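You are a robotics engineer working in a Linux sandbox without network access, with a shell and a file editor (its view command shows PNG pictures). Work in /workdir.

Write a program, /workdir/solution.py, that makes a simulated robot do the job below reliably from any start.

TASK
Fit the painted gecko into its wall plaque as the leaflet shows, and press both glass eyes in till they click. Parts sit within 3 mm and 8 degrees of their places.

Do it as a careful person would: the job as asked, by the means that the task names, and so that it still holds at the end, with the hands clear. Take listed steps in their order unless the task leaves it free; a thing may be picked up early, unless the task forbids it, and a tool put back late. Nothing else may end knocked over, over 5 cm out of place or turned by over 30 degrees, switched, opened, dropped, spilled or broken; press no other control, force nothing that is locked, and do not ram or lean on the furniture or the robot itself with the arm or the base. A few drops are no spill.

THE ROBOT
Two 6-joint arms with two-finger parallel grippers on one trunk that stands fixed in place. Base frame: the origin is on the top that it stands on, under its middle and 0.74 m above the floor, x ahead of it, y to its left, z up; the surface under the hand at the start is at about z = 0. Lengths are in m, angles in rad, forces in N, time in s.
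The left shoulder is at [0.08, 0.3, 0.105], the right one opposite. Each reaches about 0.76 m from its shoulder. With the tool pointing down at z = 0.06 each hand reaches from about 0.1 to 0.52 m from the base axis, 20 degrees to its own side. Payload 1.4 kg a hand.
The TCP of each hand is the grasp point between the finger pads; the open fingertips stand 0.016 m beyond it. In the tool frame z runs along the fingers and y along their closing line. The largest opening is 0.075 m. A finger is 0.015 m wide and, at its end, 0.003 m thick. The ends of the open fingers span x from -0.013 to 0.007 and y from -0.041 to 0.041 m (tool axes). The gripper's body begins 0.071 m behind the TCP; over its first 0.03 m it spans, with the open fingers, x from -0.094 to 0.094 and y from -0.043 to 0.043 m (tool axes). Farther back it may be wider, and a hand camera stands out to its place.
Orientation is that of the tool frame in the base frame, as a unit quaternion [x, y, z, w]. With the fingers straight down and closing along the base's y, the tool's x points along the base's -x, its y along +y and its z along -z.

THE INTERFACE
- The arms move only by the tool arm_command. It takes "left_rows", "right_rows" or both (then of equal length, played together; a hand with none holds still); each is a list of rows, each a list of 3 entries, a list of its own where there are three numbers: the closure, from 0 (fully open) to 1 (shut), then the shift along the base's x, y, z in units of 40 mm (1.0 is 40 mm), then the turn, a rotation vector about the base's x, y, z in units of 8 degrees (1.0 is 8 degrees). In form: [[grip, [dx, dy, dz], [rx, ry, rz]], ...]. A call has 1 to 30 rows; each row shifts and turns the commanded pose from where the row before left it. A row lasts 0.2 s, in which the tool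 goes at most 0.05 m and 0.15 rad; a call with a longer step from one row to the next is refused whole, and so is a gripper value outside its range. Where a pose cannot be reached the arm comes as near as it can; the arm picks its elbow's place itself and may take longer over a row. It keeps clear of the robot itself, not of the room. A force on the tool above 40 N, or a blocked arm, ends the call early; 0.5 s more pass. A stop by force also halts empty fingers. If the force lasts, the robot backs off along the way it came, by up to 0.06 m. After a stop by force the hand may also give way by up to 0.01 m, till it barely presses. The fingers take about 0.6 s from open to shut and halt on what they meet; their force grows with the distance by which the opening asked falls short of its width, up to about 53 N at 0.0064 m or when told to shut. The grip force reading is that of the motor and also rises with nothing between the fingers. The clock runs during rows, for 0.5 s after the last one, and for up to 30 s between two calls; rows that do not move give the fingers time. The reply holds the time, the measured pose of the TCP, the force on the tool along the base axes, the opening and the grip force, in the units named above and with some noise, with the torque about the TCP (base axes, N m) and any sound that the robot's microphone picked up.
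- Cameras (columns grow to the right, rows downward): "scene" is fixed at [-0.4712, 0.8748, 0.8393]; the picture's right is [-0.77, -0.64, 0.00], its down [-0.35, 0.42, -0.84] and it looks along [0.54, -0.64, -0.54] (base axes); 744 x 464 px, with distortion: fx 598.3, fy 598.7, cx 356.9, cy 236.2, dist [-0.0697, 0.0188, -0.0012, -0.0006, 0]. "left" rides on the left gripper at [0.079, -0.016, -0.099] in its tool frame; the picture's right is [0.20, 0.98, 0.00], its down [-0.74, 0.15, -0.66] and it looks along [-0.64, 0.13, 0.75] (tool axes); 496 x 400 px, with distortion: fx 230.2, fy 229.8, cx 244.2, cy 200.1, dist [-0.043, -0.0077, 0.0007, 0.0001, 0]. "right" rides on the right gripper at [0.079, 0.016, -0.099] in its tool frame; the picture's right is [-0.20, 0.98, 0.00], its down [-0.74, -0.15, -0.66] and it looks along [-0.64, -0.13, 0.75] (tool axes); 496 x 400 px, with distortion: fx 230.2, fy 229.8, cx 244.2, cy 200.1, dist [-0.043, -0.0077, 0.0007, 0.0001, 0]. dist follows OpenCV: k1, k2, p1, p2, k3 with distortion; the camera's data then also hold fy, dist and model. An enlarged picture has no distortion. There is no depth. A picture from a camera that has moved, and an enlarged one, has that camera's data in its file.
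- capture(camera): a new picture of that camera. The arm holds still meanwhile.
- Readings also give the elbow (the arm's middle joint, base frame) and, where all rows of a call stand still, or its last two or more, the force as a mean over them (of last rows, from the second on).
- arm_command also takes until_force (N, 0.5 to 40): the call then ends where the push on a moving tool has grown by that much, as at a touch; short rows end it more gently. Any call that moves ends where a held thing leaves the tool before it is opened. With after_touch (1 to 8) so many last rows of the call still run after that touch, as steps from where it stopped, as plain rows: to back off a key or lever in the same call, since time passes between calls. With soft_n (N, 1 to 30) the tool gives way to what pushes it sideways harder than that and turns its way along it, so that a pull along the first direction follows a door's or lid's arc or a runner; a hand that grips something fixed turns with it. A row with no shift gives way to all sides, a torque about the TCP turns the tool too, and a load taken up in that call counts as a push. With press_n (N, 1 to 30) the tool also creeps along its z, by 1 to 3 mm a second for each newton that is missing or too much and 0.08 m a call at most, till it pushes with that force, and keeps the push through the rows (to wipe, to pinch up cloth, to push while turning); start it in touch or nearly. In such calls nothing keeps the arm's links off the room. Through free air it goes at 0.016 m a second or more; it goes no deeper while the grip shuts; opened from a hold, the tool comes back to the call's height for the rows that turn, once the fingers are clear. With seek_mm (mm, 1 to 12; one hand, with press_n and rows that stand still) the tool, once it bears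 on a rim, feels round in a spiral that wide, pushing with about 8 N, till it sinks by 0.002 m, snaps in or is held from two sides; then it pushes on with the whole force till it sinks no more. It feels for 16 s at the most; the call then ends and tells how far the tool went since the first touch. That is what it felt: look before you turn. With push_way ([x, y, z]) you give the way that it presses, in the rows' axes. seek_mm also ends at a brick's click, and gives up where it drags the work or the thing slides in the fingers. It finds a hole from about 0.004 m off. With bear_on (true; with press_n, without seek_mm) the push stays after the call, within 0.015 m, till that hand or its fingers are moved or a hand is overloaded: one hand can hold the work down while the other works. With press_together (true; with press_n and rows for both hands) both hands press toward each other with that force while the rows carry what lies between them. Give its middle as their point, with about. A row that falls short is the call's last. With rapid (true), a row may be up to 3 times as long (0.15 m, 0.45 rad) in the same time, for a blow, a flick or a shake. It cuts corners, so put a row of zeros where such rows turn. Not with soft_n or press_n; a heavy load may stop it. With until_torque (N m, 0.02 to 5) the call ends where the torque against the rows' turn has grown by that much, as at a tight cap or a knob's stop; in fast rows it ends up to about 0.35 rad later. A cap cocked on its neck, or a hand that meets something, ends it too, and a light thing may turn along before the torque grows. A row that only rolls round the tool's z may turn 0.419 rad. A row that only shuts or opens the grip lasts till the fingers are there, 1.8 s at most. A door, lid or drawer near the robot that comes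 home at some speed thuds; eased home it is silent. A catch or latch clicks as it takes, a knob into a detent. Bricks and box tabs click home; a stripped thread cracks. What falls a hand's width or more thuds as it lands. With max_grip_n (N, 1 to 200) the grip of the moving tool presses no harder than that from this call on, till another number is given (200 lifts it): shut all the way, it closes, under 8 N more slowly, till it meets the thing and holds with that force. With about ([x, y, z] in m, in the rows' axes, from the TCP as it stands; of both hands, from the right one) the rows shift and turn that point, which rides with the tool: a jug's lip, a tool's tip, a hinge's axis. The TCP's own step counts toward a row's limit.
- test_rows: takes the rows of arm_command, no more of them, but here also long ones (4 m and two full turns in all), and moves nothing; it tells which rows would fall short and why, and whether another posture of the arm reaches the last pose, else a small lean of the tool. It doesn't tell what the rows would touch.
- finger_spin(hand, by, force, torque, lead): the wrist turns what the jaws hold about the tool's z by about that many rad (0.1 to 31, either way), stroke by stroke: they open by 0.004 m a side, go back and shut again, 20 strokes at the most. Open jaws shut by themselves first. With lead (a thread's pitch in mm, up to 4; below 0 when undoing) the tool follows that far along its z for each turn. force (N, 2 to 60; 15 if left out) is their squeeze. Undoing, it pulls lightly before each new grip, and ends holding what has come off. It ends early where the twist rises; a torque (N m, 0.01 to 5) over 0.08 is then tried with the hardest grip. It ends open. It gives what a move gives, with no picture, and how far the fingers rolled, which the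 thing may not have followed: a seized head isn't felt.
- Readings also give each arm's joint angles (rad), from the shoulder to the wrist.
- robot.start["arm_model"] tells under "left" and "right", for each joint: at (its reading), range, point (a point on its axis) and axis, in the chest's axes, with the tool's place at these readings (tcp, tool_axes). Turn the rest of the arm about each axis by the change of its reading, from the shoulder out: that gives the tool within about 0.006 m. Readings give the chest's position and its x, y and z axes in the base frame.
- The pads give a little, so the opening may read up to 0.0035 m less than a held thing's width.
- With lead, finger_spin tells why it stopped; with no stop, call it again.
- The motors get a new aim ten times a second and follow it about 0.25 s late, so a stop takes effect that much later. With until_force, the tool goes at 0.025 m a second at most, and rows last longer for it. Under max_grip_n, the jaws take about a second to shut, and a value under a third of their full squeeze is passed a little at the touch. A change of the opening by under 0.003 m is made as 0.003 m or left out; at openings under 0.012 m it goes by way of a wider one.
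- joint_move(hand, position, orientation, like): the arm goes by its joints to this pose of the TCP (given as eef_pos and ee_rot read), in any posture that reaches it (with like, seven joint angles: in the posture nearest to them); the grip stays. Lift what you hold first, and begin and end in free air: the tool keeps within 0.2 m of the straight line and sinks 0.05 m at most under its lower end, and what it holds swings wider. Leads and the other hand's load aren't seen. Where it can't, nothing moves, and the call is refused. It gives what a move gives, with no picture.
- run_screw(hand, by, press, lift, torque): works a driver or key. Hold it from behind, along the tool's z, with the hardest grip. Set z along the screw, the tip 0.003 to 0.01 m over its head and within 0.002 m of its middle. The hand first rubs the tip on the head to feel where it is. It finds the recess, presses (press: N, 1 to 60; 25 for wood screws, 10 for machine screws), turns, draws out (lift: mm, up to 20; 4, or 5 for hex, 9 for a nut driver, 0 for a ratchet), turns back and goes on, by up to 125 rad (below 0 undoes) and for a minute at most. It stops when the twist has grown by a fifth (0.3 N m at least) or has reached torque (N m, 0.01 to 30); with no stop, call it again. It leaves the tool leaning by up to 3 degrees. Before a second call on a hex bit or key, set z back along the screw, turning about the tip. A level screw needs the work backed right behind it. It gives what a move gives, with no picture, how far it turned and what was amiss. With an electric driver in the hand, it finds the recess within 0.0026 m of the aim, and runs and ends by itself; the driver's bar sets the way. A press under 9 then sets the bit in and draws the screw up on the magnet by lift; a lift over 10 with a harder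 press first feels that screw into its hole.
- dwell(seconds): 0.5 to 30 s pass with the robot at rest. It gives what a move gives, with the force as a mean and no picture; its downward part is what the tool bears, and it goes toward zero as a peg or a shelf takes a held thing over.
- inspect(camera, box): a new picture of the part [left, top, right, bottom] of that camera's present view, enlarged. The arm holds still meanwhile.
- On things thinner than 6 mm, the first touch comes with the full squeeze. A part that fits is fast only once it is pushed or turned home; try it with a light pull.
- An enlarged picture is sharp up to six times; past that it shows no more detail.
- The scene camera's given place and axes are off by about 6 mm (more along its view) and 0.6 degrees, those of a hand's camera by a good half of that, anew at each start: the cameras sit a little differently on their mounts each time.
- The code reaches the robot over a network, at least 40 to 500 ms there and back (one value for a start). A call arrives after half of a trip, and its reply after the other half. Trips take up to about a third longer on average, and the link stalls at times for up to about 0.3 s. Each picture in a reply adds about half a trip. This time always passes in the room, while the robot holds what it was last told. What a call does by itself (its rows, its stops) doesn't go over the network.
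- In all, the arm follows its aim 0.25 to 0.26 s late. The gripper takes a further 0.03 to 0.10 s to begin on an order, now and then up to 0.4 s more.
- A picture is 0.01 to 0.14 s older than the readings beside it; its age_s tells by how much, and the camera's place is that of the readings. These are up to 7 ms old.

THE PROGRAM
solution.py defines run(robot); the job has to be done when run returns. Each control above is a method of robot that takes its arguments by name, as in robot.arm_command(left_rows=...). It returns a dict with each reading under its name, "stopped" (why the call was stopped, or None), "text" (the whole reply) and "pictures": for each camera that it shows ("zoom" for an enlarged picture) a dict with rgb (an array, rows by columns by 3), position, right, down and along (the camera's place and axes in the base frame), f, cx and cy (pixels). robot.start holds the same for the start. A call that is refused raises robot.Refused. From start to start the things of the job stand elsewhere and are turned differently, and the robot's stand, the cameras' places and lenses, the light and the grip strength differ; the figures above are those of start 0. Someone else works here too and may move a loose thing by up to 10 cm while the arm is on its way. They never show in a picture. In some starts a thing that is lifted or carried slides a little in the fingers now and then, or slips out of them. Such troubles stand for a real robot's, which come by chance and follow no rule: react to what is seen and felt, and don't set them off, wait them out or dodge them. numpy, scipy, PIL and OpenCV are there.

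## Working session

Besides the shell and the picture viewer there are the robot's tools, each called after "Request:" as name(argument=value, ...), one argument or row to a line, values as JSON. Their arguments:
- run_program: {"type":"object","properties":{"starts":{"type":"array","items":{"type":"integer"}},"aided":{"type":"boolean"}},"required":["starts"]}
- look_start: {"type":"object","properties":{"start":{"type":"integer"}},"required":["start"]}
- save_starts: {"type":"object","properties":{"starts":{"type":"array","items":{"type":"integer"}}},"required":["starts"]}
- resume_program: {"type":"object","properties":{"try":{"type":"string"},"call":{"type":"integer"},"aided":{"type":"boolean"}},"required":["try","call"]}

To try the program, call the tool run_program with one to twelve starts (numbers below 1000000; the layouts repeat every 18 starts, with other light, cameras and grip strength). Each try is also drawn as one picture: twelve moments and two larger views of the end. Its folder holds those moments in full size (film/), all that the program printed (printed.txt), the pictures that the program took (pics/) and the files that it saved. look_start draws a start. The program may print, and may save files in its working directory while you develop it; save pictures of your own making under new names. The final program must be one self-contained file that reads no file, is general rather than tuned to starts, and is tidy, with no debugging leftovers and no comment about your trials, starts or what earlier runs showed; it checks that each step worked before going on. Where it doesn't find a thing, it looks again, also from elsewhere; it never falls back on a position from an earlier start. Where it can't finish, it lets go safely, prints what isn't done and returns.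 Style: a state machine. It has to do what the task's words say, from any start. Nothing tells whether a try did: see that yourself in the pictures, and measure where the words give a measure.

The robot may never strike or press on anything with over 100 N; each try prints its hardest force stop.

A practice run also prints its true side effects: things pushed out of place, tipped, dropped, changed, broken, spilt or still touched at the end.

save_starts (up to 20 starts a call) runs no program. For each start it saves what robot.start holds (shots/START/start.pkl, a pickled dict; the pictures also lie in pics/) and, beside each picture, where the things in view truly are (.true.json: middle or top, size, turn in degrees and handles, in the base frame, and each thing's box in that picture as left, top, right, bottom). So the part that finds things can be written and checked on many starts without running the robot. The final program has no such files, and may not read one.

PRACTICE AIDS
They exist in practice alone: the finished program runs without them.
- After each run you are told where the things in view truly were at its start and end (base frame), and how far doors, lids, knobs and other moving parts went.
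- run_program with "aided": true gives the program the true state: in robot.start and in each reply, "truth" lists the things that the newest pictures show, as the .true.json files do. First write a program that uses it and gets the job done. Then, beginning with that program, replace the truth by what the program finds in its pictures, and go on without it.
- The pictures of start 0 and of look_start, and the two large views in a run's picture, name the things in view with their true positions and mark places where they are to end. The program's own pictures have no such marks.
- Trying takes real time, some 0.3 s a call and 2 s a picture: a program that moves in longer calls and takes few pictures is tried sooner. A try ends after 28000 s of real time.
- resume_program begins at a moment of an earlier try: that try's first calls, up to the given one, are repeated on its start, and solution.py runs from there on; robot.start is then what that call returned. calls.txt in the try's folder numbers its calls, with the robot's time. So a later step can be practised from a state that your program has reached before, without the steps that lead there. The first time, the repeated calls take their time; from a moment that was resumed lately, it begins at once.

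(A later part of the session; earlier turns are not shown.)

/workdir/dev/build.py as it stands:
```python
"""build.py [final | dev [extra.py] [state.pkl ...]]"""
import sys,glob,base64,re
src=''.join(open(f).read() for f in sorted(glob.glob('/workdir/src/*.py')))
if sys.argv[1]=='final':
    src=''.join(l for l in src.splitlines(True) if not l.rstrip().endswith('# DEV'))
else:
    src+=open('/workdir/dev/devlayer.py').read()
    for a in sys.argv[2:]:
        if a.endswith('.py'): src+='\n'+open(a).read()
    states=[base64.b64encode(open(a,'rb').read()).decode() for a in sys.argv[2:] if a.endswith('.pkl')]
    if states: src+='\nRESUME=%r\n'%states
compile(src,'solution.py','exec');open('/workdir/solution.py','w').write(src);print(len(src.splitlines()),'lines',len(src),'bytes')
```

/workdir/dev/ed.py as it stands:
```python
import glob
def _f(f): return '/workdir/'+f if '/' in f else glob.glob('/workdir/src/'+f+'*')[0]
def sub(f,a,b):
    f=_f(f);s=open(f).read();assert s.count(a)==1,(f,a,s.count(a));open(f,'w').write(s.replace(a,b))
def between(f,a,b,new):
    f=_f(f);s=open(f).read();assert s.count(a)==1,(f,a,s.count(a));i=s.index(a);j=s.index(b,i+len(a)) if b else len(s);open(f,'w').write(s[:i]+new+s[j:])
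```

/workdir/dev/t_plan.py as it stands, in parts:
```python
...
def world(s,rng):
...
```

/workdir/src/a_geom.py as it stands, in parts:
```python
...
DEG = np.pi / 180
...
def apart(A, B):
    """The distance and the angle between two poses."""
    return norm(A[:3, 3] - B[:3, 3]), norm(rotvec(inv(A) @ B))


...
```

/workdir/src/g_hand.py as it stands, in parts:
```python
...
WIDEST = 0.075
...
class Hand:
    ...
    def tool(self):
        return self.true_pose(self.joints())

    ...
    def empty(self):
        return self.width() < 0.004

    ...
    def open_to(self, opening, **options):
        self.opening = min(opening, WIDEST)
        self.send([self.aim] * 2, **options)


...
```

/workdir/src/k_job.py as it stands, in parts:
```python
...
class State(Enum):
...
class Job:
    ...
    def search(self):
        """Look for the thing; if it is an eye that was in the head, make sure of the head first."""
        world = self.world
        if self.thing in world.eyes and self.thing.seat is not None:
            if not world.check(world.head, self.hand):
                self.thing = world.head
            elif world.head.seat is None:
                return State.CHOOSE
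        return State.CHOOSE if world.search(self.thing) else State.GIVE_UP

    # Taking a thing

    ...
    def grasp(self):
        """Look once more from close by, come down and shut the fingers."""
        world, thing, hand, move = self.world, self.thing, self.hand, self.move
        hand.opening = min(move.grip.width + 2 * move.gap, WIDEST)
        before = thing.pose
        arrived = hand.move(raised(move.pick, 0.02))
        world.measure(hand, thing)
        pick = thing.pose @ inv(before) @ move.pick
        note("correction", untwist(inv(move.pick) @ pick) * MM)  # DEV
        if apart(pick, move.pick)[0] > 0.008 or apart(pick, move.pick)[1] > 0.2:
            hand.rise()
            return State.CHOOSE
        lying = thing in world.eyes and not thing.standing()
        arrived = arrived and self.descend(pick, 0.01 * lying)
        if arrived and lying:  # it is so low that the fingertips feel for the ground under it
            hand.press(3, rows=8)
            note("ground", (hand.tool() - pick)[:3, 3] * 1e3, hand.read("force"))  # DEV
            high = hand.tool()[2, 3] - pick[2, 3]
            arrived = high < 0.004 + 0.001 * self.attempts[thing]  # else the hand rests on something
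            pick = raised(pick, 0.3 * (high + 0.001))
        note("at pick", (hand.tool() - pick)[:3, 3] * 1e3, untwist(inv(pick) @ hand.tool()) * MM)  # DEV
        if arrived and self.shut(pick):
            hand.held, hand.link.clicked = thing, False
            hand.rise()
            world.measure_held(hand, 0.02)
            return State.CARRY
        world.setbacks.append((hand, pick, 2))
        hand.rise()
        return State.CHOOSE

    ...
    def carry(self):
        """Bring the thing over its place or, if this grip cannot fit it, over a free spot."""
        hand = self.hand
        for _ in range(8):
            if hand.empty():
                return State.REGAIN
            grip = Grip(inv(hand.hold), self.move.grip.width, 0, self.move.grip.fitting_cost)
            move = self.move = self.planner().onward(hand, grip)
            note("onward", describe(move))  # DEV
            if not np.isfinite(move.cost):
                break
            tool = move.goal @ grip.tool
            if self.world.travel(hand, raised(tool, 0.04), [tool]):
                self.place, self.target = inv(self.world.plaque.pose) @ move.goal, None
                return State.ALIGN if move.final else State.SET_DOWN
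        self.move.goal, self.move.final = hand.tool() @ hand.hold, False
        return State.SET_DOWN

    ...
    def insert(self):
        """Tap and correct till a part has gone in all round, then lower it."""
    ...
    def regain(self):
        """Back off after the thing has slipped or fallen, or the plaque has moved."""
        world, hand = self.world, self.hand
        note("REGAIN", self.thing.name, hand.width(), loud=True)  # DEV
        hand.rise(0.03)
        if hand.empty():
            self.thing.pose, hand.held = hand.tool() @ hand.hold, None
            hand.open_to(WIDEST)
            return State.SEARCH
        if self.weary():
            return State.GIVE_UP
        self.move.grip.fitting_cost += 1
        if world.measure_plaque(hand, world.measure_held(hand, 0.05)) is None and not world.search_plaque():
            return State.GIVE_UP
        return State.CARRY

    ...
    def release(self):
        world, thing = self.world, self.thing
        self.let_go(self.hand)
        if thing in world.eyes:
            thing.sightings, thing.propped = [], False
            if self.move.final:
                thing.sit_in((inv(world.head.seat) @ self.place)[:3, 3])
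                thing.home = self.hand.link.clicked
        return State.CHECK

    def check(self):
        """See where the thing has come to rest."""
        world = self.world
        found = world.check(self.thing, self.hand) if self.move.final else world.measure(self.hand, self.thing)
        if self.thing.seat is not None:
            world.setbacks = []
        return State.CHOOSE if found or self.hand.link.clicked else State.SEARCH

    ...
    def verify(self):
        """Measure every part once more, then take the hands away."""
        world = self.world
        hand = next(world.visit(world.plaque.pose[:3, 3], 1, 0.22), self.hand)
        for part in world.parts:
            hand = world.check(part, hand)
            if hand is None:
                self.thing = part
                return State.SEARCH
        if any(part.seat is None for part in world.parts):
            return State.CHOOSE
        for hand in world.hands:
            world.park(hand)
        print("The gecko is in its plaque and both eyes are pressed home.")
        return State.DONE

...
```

View /workdir/v/a.png

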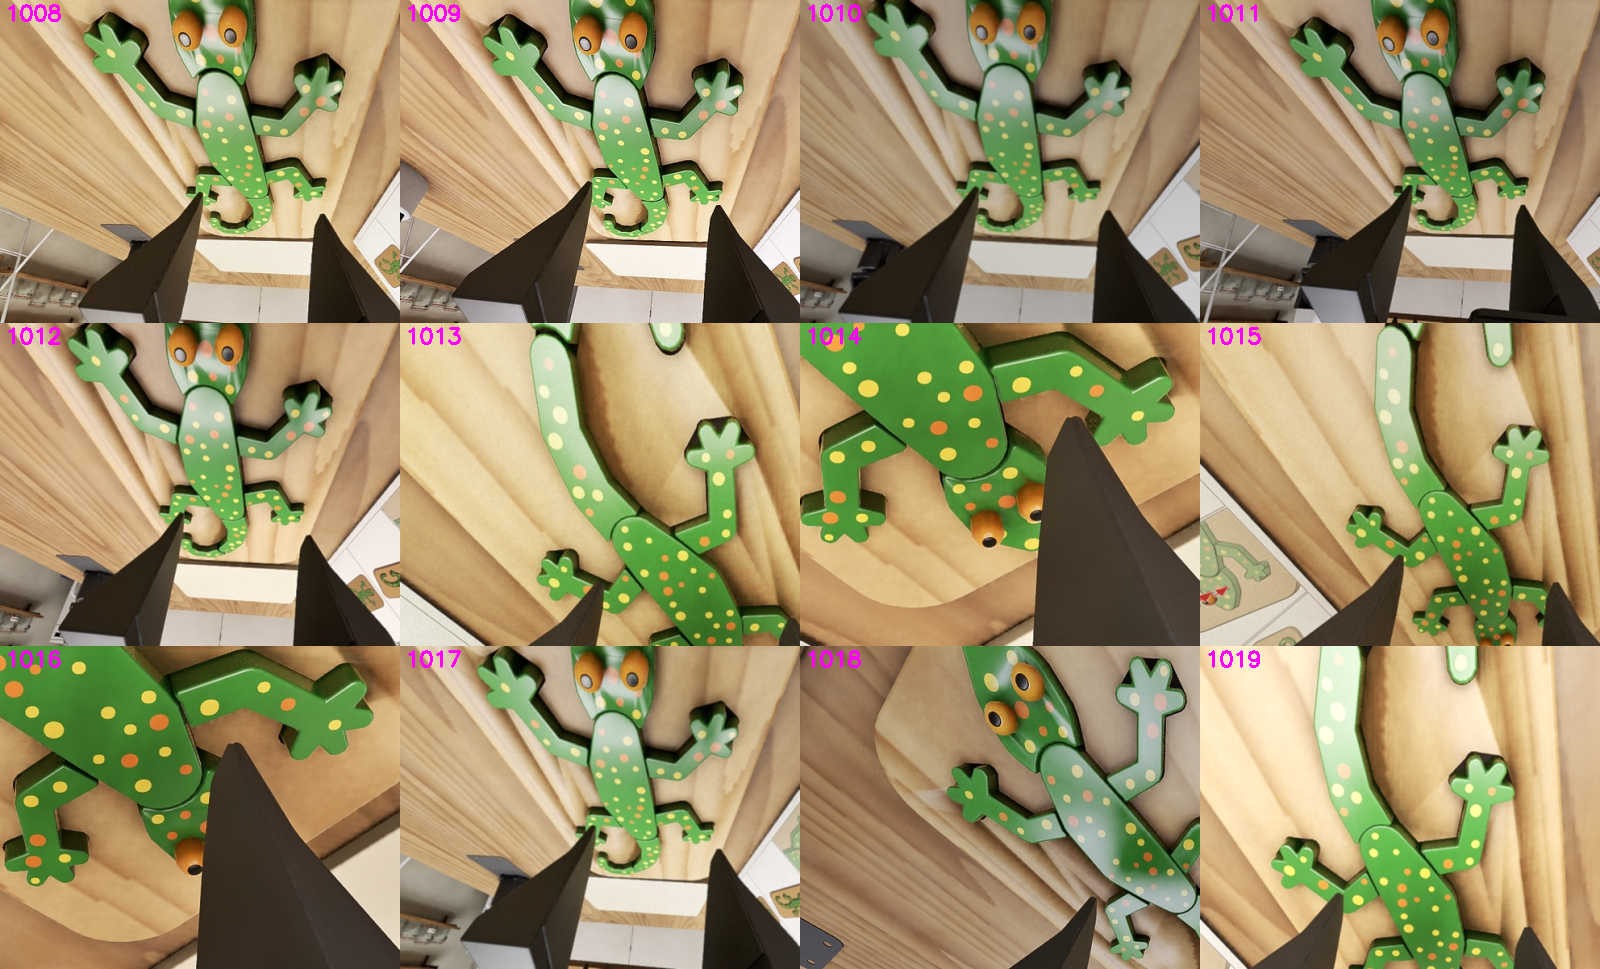

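```bash
cd /workdir; python3 - <<'E'
rows=[l.split() for l in open('runs/028_start1012/calls.txt') if l[0].isdigit()]
t=[float(r[1]) for r in rows]
print(' '.join('%s%s:%.1f'%(r[0] if i%10==0 else '',r[3][0],t[i]-t[i-1]) for i,r in enumerate(rows) if i>440))
E
cat > /tmp/e1.py <<'E'
import sys; sys.path.insert(0,'dev')
from ed import *
sub('k_job','''        return State.CHOOSE if world.search(self.thing) else State.GIVE_UP

    # Taking''','''        print(f"Looking for the {self.thing.name}.")
        return State.CHOOSE if world.search(self.thing) else State.GIVE_UP

    # Taking''')
sub('k_job','''        world.setbacks.append((hand, pick, 2))
''','''        print(f"The fingers have missed the {thing.name}.")
        world.setbacks.append((hand, pick, 2))
''')
sub('k_job','''        if hand.empty():
            self.thing.pose, hand.held = hand.tool() @ hand.hold, None
            hand.open_to(WIDEST)
            return State.SEARCH
''','''        if hand.empty():
            print(f"The {self.thing.name} has slipped out of the fingers.")
            self.thing.pose, hand.held = hand.tool() @ hand.hold, None
            hand.open_to(WIDEST)
            return State.SEARCH
        print(f"The {self.thing.name} has not gone in yet.")
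''')
sub('k_job','''                thing.home = self.hand.link.clicked
''','''                thing.home = self.hand.link.clicked
                print("The eye has clicked home." if thing.home else "The eye is set on its socket.")
''')
sub('k_job','''        hand.open_to(WIDEST)
        if not hand.link.clicked and not world.check(eye, hand):''','''        hand.open_to(WIDEST)
        print("The eye has clicked home." if hand.link.clicked else "The eye has not clicked yet.")
        if not hand.link.clicked and not world.check(eye, hand):''')
sub('k_job','''        print("The gecko is in its plaque and both eyes are pressed home.")
''','''        distance, angle = np.max([apart(part.seat, part.place) for part in world.parts], 0)
        print(f"Done: both eyes are home, and every part sits within {1000 * distance:.1f} mm "
              f"and {angle / DEG:.1f} degrees of its place.")
''')
E
python3 /tmp/e1.py; python3 dev/build.py final && python3 dev/lint.py; grep -v "# DEV" src/f_eyes.py; sed -n 80,200p src/d_parts.py | grep -v "# DEV"
```

```text
a:1.7 a:1.2 a:1.3 a:1.4 a:1.3 i:0.1 t:0.8 a:3.8 i:0.0 451a:1.8 i:0.1 a:1.4 a:1.3 a:2.0 a:1.8 a:1.7 a:2.0 a:1.7 a:1.6 461a:1.4 t:0.2 a:3.2 i:0.1 a:2.3 i:0.0 a:1.7 a:1.0 a:1.0 a:0.9 471a:1.1 a:1.5 a:1.0 a:0.9 a:1.0 a:1.4 a:1.5 i:0.1 t:0.2 a:1.9 481i:0.1 a:1.8 i:0.1 a:1.7 a:1.8 a:1.7 a:1.6 i:0.0 a:1.8 i:0.1 491a:1.7 a:1.1 a:1.4 a:1.4 a:1.3 i:0.1 t:0.2 a:3.6 i:0.0 a:2.0 501i:0.0 a:1.1 a:1.3 a:2.0 a:1.8 a:1.7 a:1.6 a:1.5 a:1.4 t:0.1 511a:1.9 i:0.1 i:0.3 i:0.2 i:0.1 i:0.2 i:0.1 i:0.2 i:0.1 t:0.2 521a:5.7
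2532 lines 125249 bytes
unused ['__init__', 'align', 'approach', 'calibrate', 'carry', 'choose', 'give_up', 'grasp', 'insert', 'prepare', 'regain', 'release', 'retreat', 'set_down', 'survey', 'verify']
undefined top cant


# --------------------------------------------------------------------------------------
# The glass eyes. An eye's frame has its origin under the glass and z towards the pupil.
# --------------------------------------------------------------------------------------

def turned(profile):
    """Points on the surface that a list of radii and heights in mm sweeps round z."""
    return np.vstack([at_height(radius * circle(20), z) for radius, z in millimetres(profile)])


GLASS = turned("6,0 5.95,6.5 4.85,9 2.5,10.7")
UNDERSIDE = turned("6,0")
PEG = turned("2.3,0 2.3,-4.7 1.3,-6")
PUPIL = turned("2.7,10.5 2.7,11")
EYE_RADIUS, EYE_TOP = 0.006, 0.011
EYE_MIDDLE = np.array([0, 0, 0.005])
HOLDER_RADIUS, HOLDER_TOP = 0.012, 0.018
PROPPED = 103 * DEG  # tilted further, an eye lies with its peg up on something
UPENDED = 172 * DEG  # tilted further, it rests on its pupil


def silhouette(view, M, points, *measuring):
    """The edges of a convex thing as the camera sees it, with normals pointing inward."""
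    hull = points[cv2.convexHull(view.pixels(apply(M, points)).astype(np.float32), returnPoints=False)[:, 0]]
    sides = np.roll(hull, -1, 0) - hull
    rays = unit(hull - inv(M)[:3, 3])
    ends = np.cumsum(norm(np.cross(sides, rays)))
    stations = np.arange(0.0003, ends[-1], 0.0006)
    side = np.searchsorted(ends, stations)
    spots = hull[side] + sides[side] * (1 - (ends[side] - stations) / np.diff(ends, prepend=0)[side])[:, None]
    normals = unit(np.cross(sides[side], rays[side]))
    normals *= np.sign(((points.mean(0) - spots) * normals).sum(1))[:, None]
    return Edges(spots, unit(sides[side]), normals, *measuring)


def amber_spots(view):
    """Where on the table something small and amber shows, the most striking first."""
    amber, reached = from_above(view, view.amber, 0.015)
    paint, _ = from_above(view, (view.green > GREEN).astype(np.float32), 0.015)
    amber = np.where(reached, amber, 0)
    peaks = (blur(amber, 1.0) - np.maximum(blur(amber, 4), 0.25)) * (blur(paint, 2) < 0.25)
    found = np.argwhere((peaks == cv2.dilate(peaks, np.ones((7, 7), np.uint8))) & (peaks > 0.07))
    found = found[np.argsort(-peaks[tuple(found.T)])]
    return at_height(CORNER + found[:, ::-1] * CELL, 0.015)


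class Eye:
    """One glass eye; pose is where it was last seen, seat where it stands in the head."""

    name, radius = "eye", 0.011
    resting = pose(rot_y(-88 * DEG), EYE_RADIUS * UP)
    toppling = pose(rot_y(125 * DEG), 0.009 * UP)  # from here it falls on its side
    corners, sole = np.r_[GLASS, PEG], np.zeros((1, 3))
    cloud = np.linspace(corners, EYE_MIDDLE, 6).reshape(-1, 3)

    def __init__(self, head):
        self.head, self.pose = head, None
        self.sightings, self.propped = [], False

    @property
    def pose(self):
        if self.seat is None:
            return self.loose_pose
        return None if self.head.pose is None else self.head.pose @ self.seat

    @pose.setter
    def pose(self, T):
        self.loose_pose, self.seat, self.home, self.presses = T, None, False, 0

    def sit_in(self, socket):
        self.seat = pose(position=socket + 0.0014 * UP)

    def standing(self):
        return tilt_of(self.pose) < 45 * DEG

    def alike(self):
        """The poses that the eye's turning round its own axis allows a grip to start from."""
        return self.pose @ yaws(24 if abs(self.pose[2, 2]) > 0.7 else 1)

    @staticmethod
    def hide(view, mask, M):
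        view.fill_hull(mask, apply(M, np.r_[GLASS, PEG]))

    @staticmethod
    def edges(view, M, peg):
        """The outlines of the glass, of the pupil or the lit underside where it borders on it, and of the peg."""
        def covered(points, mask):
            mask = mask.copy()
            view.fill_hull(mask, apply(M, points))
            return mask

        nothing = np.zeros_like(view.hidden)
        facing = unit(inv(M)[:3, 3])[2] > 0.15
        stem = covered(PEG, view.hidden) if peg else view.hidden
        glass = covered(GLASS * 1.1 - (0, 0, 0.0005), view.hidden)
        beyond = view.hidden | (1 - covered(GLASS * 0.94 + (0, 0, 0.0003), nothing))
        ends = covered(PUPIL * (1.2, 1.2, 1), stem) if facing else stem
        if tilt_of(view.pose @ M) > UPENDED:
            end = silhouette(view, M, UNDERSIDE, view.red, 15, 0.3, beyond)
        else:
            end = silhouette(view, M, PUPIL, -view.red, 20, 0.3, beyond if facing else 1 - nothing)
        return [silhouette(view, M, GLASS, view.glow, 0.035, 0.6, ends), end,
                silhouette(view, M, PEG, view.amber, 0.04, 1.5, glass if peg else 1 - nothing)]

    def refine(self, view, M, spread, peg=True):
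        """The fit from a close guess, or None unless the glass and the pupil agree."""
        rough = fit_edges(view, lambda M: self.edges(view, M, peg)[::2], M, (0.004, 0.003, 0.002), M, spread)
        fit = fit_edges(view, lambda M: self.edges(view, M, peg), rough.M, (0.0015, 0.001, 0.0007, 0.0007), M, spread)
        pupil = fit.counts[1] < 6 or fit.shares[1] > 0.6
        agreeing = np.dot(fit.counts[:2], fit.shares[:2]) > 0.7 * sum(fit.counts[:2])
        return fit if pupil and agreeing and fit.counts[0] > 5 and fit.count > 16 else None

    def best_of(self, view, starts):
        def merit(fit):
            unlikely = PROPPED < tilt_of(view.pose @ fit.M) < UPENDED
            return np.dot(fit.counts, 2 * np.array(fit.shares) - 1) - 8 * unlikely

        return max(filter(None, (self.refine(view, *start) for start in starts)), key=merit, default=None)

    def follow(self, view, M):
        return self.recognise(view, apply(view.pose @ M, EYE_MIDDLE)) if view.faces(M) else None

    def follow_held(self, view, M):
        """The fit between the pads. The picture tells neither its distance nor its lean, which are kept."""
        ray = unit(inv(M)[:3, 3] * (1, 0, 1))
        stiffness = np.diag(1 / np.array([0.003, 0.0002, 0.003, 0.005, 0.001, 0.001]) ** 2)
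        stiffness[:3, :3] += np.outer(ray, ray) / 0.00005 ** 2
        slips = [M @ pose(position=np.cross(ray, (0, slip, 0))) for slip in (0, -0.006, -0.003, 0.003, 0.006)]
        fit = self.best_of(view, [(slip, stiffness) for slip in slips])
        return fit if fit and (apart(fit.M, M)[0] < 0.001 or fit.shares[0] > 0.5) else None

    def follow_seated(self, view, socket):
        """The fit with the peg in a socket, at any depth."""
        spread = (0.00002, 0.00002, 0.005, 0.002, 0.002, 0.001)
        return self.best_of(view, [(socket @ pose(position=z * UP), spread, False) for z in (0, 0.002, 0.004)])

    def recognise(self, view, point):
        """Fit an eye, standing or lying any way round, to the amber nearest to a point."""
        seen = apply(inv(view.pose), point)
        scale = view.focal[0] / seen[2]
        rows, columns = np.indices(view.amber.shape)
        distance = norm(np.dstack([columns, rows]) - view.pixels(seen)) / scale
        merit = blur(np.clip(view.amber - 0.3, 0, 0.25) * (view.hidden == 0), 0.003 * scale)
        row, column = np.unravel_index((merit * np.exp(-(distance / 0.04) ** 2)).argmax(), merit.shape)
        middle = view.on_level((column, row), point[2])
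        starts = [(axes, (0.02, 0.02, 0.01, 0.03, 0.03, 0.03), axes is DOWN) for axes in (np.eye(3), DOWN)]
        starts += [(rot_z(yaw * DEG) @ rot_y(-tilt * DEG), (0.01, 0.02, 0.02, 0.4, 0.03, 0.03), True)
                   for tilt in (88, 115) for yaw in range(0, 360, 30)]
        fit = self.best_of(view, [(inv(view.pose) @ pose(axes, middle - axes @ EYE_MIDDLE), spread, peg)
                                  for axes, spread, peg in starts])
        if fit is None or fit.counts[0] < 25 or abs(fit.M[2, 3] / seen[2] - 1) > 0.3:
            return None
        inside = view.pixels(apply(fit.M, EYE_MIDDLE + at_height(0.004 * circle(12), 0)))
        amber, leaf = (np.median(view.sample(channel, inside)) for channel in (view.amber, view.leaf))
        return fit if amber > 0.38 and leaf < -10 else None
    def on_edge(self):
        return tilt_of(self.pose) > 60 * DEG

    def hide(self, view, mask, M):
        view.fill_prism(mask, M, self.outline, -HALF, HALF)

    def skyline(self, view, M, paint):
        """Which points of the top's outline have nothing green behind them."""
        beyond = self.rim + self.outward * max(0.0012, 2.5 * M[2, 3] / view.focal[0])
        away = ((inv(M)[:2, 3] - self.rim) * self.outward).sum(1) < 0
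        return away & view.open_at(view.pixels(apply(M, at_height(beyond, HALF))), paint)

    def own_skyline(self, view, M):
        paint = view.others.copy()
        self.hide(view, paint, M)
        return self.skyline(view, M, paint)

    def edges(self, view, M):
        sky = self.own_skyline(view, M)
        return [upright_edges(self.rings, self.inward, HALF, view.red, 14, 0.3),
                upright_edges(self.rim[sky], -self.outward[sky], HALF - 0.0004, view.leaf, 12, 0.7)]

    def landmarks(self, view, plaque, paint):
        """A sample of the fitted part's dots and outline in the plaque's frame, clear of glare.

        A part has some play in the recess, so none may outweigh the others.
        """
        M, groups = plaque @ self.seat, []
        sky = self.skyline(view, M, paint)
        for points, normals, side, z, *measuring in (
                (self.rings, self.inward, -1, HALF, view.red, 14, 1.2),
                (self.rim[sky], -self.outward[sky], 1, HALF - 0.0004, view.leaf, 12, 2.0)):
            beside = view.pixels(apply(M, at_height(points + side * 0.0012 * normals, HALF)))
            keep = np.flatnonzero(view.sample(view.green, beside) > GREEN)
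            keep = np.random.default_rng(0).permutation(keep)[:60]
            groups.append(upright_edges(apply(self.seat, at_height(points[keep], 0))[:, :2],
                                        normals[keep] @ self.seat[:2, :2].T, BOARD + z, *measuring))
        return groups

    def best_of(self, view, poses):
        """Of many similar poses, the one whose paint and dots match the picture best."""
        inside = (self.rim - 0.0015 * self.outward)[::2]
        inside = inside[(norm(inside[:, None] - self.dots) > self.radii + 0.001).all(1)]
        outside = (self.rim + 0.002 * self.outward)[self.own_skyline(view, poses[len(poses) // 2])][::2]
        weights = np.r_[np.ones(len(inside)), -np.ones(len(outside)), np.full(len(self.dots), -6)]
        image = blur(np.clip(view.green / GREEN - 0.8, -1, 1), 0.0004 * view.focal[0] / poses[0, 2, 3])
        probes = at_height(np.r_[inside, outside, self.dots], HALF)
        return poses[score_poses(view, image, poses, probes, weights).argmax()]

    def refine(self, view, M, spread=(0.01,) * 3 + (0.3,) * 3):
        """The fit from a close guess, or None unless dots and outline, or many dots, agree."""
        fit = fit_edges(view, lambda M: self.edges(view, M), M, (0.002, 0.0015, 0.001, 0.0007), M, spread)
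        dots, outline = fit.shares
        both = fit.counts[0] >= 20 and fit.counts[1] >= 10 and dots > 0.7 and outline > 0.55
        return fit if both or fit.counts[0] >= 44 and dots > 0.92 else None

    def follow(self, view, M, reach=0.006):
        """The fit from a guess that may be off by some millimetres and degrees."""
        if not view.faces(M) or unit(inv(M)[:3, 3])[2] < 0.25:
            return None
        poses = slid_poses(M, reach, 0.001, np.arange(-9, 10, 3) * DEG)
        return self.refine(view, self.best_of(view, poses)) or self.recognise(view, painted_dots(view))

    def follow_held(self, view, M):
        return self.follow(view, M, 0.004)

    def matches(self, view, spots):
        """Likely pairings of the dots with spots on a level, from triangles that fit rigidly."""
        seen = triangles(spots, 4, 0.05)
        if not len(seen):
            return
        own = np.linalg.inv(self.dots[self.triples[:, 1:]] - self.dots[self.triples[:, :1]])
        maps = own[:, None] @ (spots[seen[:, 1:]] - spots[seen[:, :1]])
        rays = unit(at_height(spots[seen[:, 0]], 0.02) - view.pose[:3, 3])[:, :2]
        metric = maps @ (np.eye(2) - rays[:, :, None] * rays[:, None]) @ maps.swapaxes(-1, -2)
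        least, most = np.moveaxis(np.sqrt(abs(np.linalg.eigvalsh(metric))), -1, 0)
        i, j = np.nonzero((abs(most - 1) < 0.2) & (least > 0.25))
        if not len(i):
            return
        offsets = self.dots - self.dots[self.triples[i, :1]]
        misses, nearest = KDTree(spots).query(offsets @ maps[i, j] + spots[seen[j, :1]])
        merit = np.maximum(1 - (misses / (0.0015 + 0.04 * norm(offsets))) ** 2, 0)
        tried = set()
        for k in np.argsort(0.5 * abs(most[i, j] - 1) - merit.sum(1))[:40]:
            paired = np.flatnonzero(merit[k] > 0)
            key = (*paired, *nearest[k, paired])
            if len(paired) >= max(3, min(len(self.dots) // 2 + 1, 7)) and key not in tried:
                tried.add(key)
                yield paired, nearest[k, paired]

    def recognise(self, view, pixels):
        """Find the part anywhere in the picture by the pattern of the dots at these pixels."""
        if len(pixels) < 3:
            return None
        rays = view.rays(pixels)
        ideal = rays[:, :2] / rays[:, 2:]
        paint = np.clip(view.green / GREEN - 0.8, -1, 1)
        inside = at_height(self.rim - 0.002 * self.outward, HALF)
        guesses = []
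        for own, seen in itertools.islice(self.matches(view, view.on_level(pixels, 0.02)[:, :2]), 12):
            lens = (at_height(self.dots[own], 0), ideal[seen], np.eye(3), None)
            if len(own) == 3:
                _, turns, shifts = cv2.solveP3P(*lens, flags=cv2.SOLVEPNP_AP3P)
            else:
                _, turns, shifts, _ = cv2.solvePnPGeneric(*lens, flags=cv2.SOLVEPNP_IPPE)
            for turn, shift in zip(turns, shifts):
                M = twist(np.r_[shift.ravel(), turn.ravel()]) @ pose(position=-HALF * UP)
                if np.isfinite(M).all() and -0.04 < (view.pose @ M)[2, 3] < 0.12:
                    covered = score_poses(view, paint, M[None], inside, np.ones(len(inside)))[0]
                    guesses.append((len(own) / len(self.dots) + covered / len(inside), M))
        guesses.sort(key=lambda guess: -guess[0])
        fits = [self.refine(view, M) for merit, M in guesses[:4] if merit > 0.8]
        return max(filter(None, fits), key=lambda fit: sum(fit.shares), default=None)
```

```bash
cd /workdir; mkdir -p bak/09; cp src/*.py bak/09/; cp solution.py bak/09/solution_final.py
```

```text
(no output)
```

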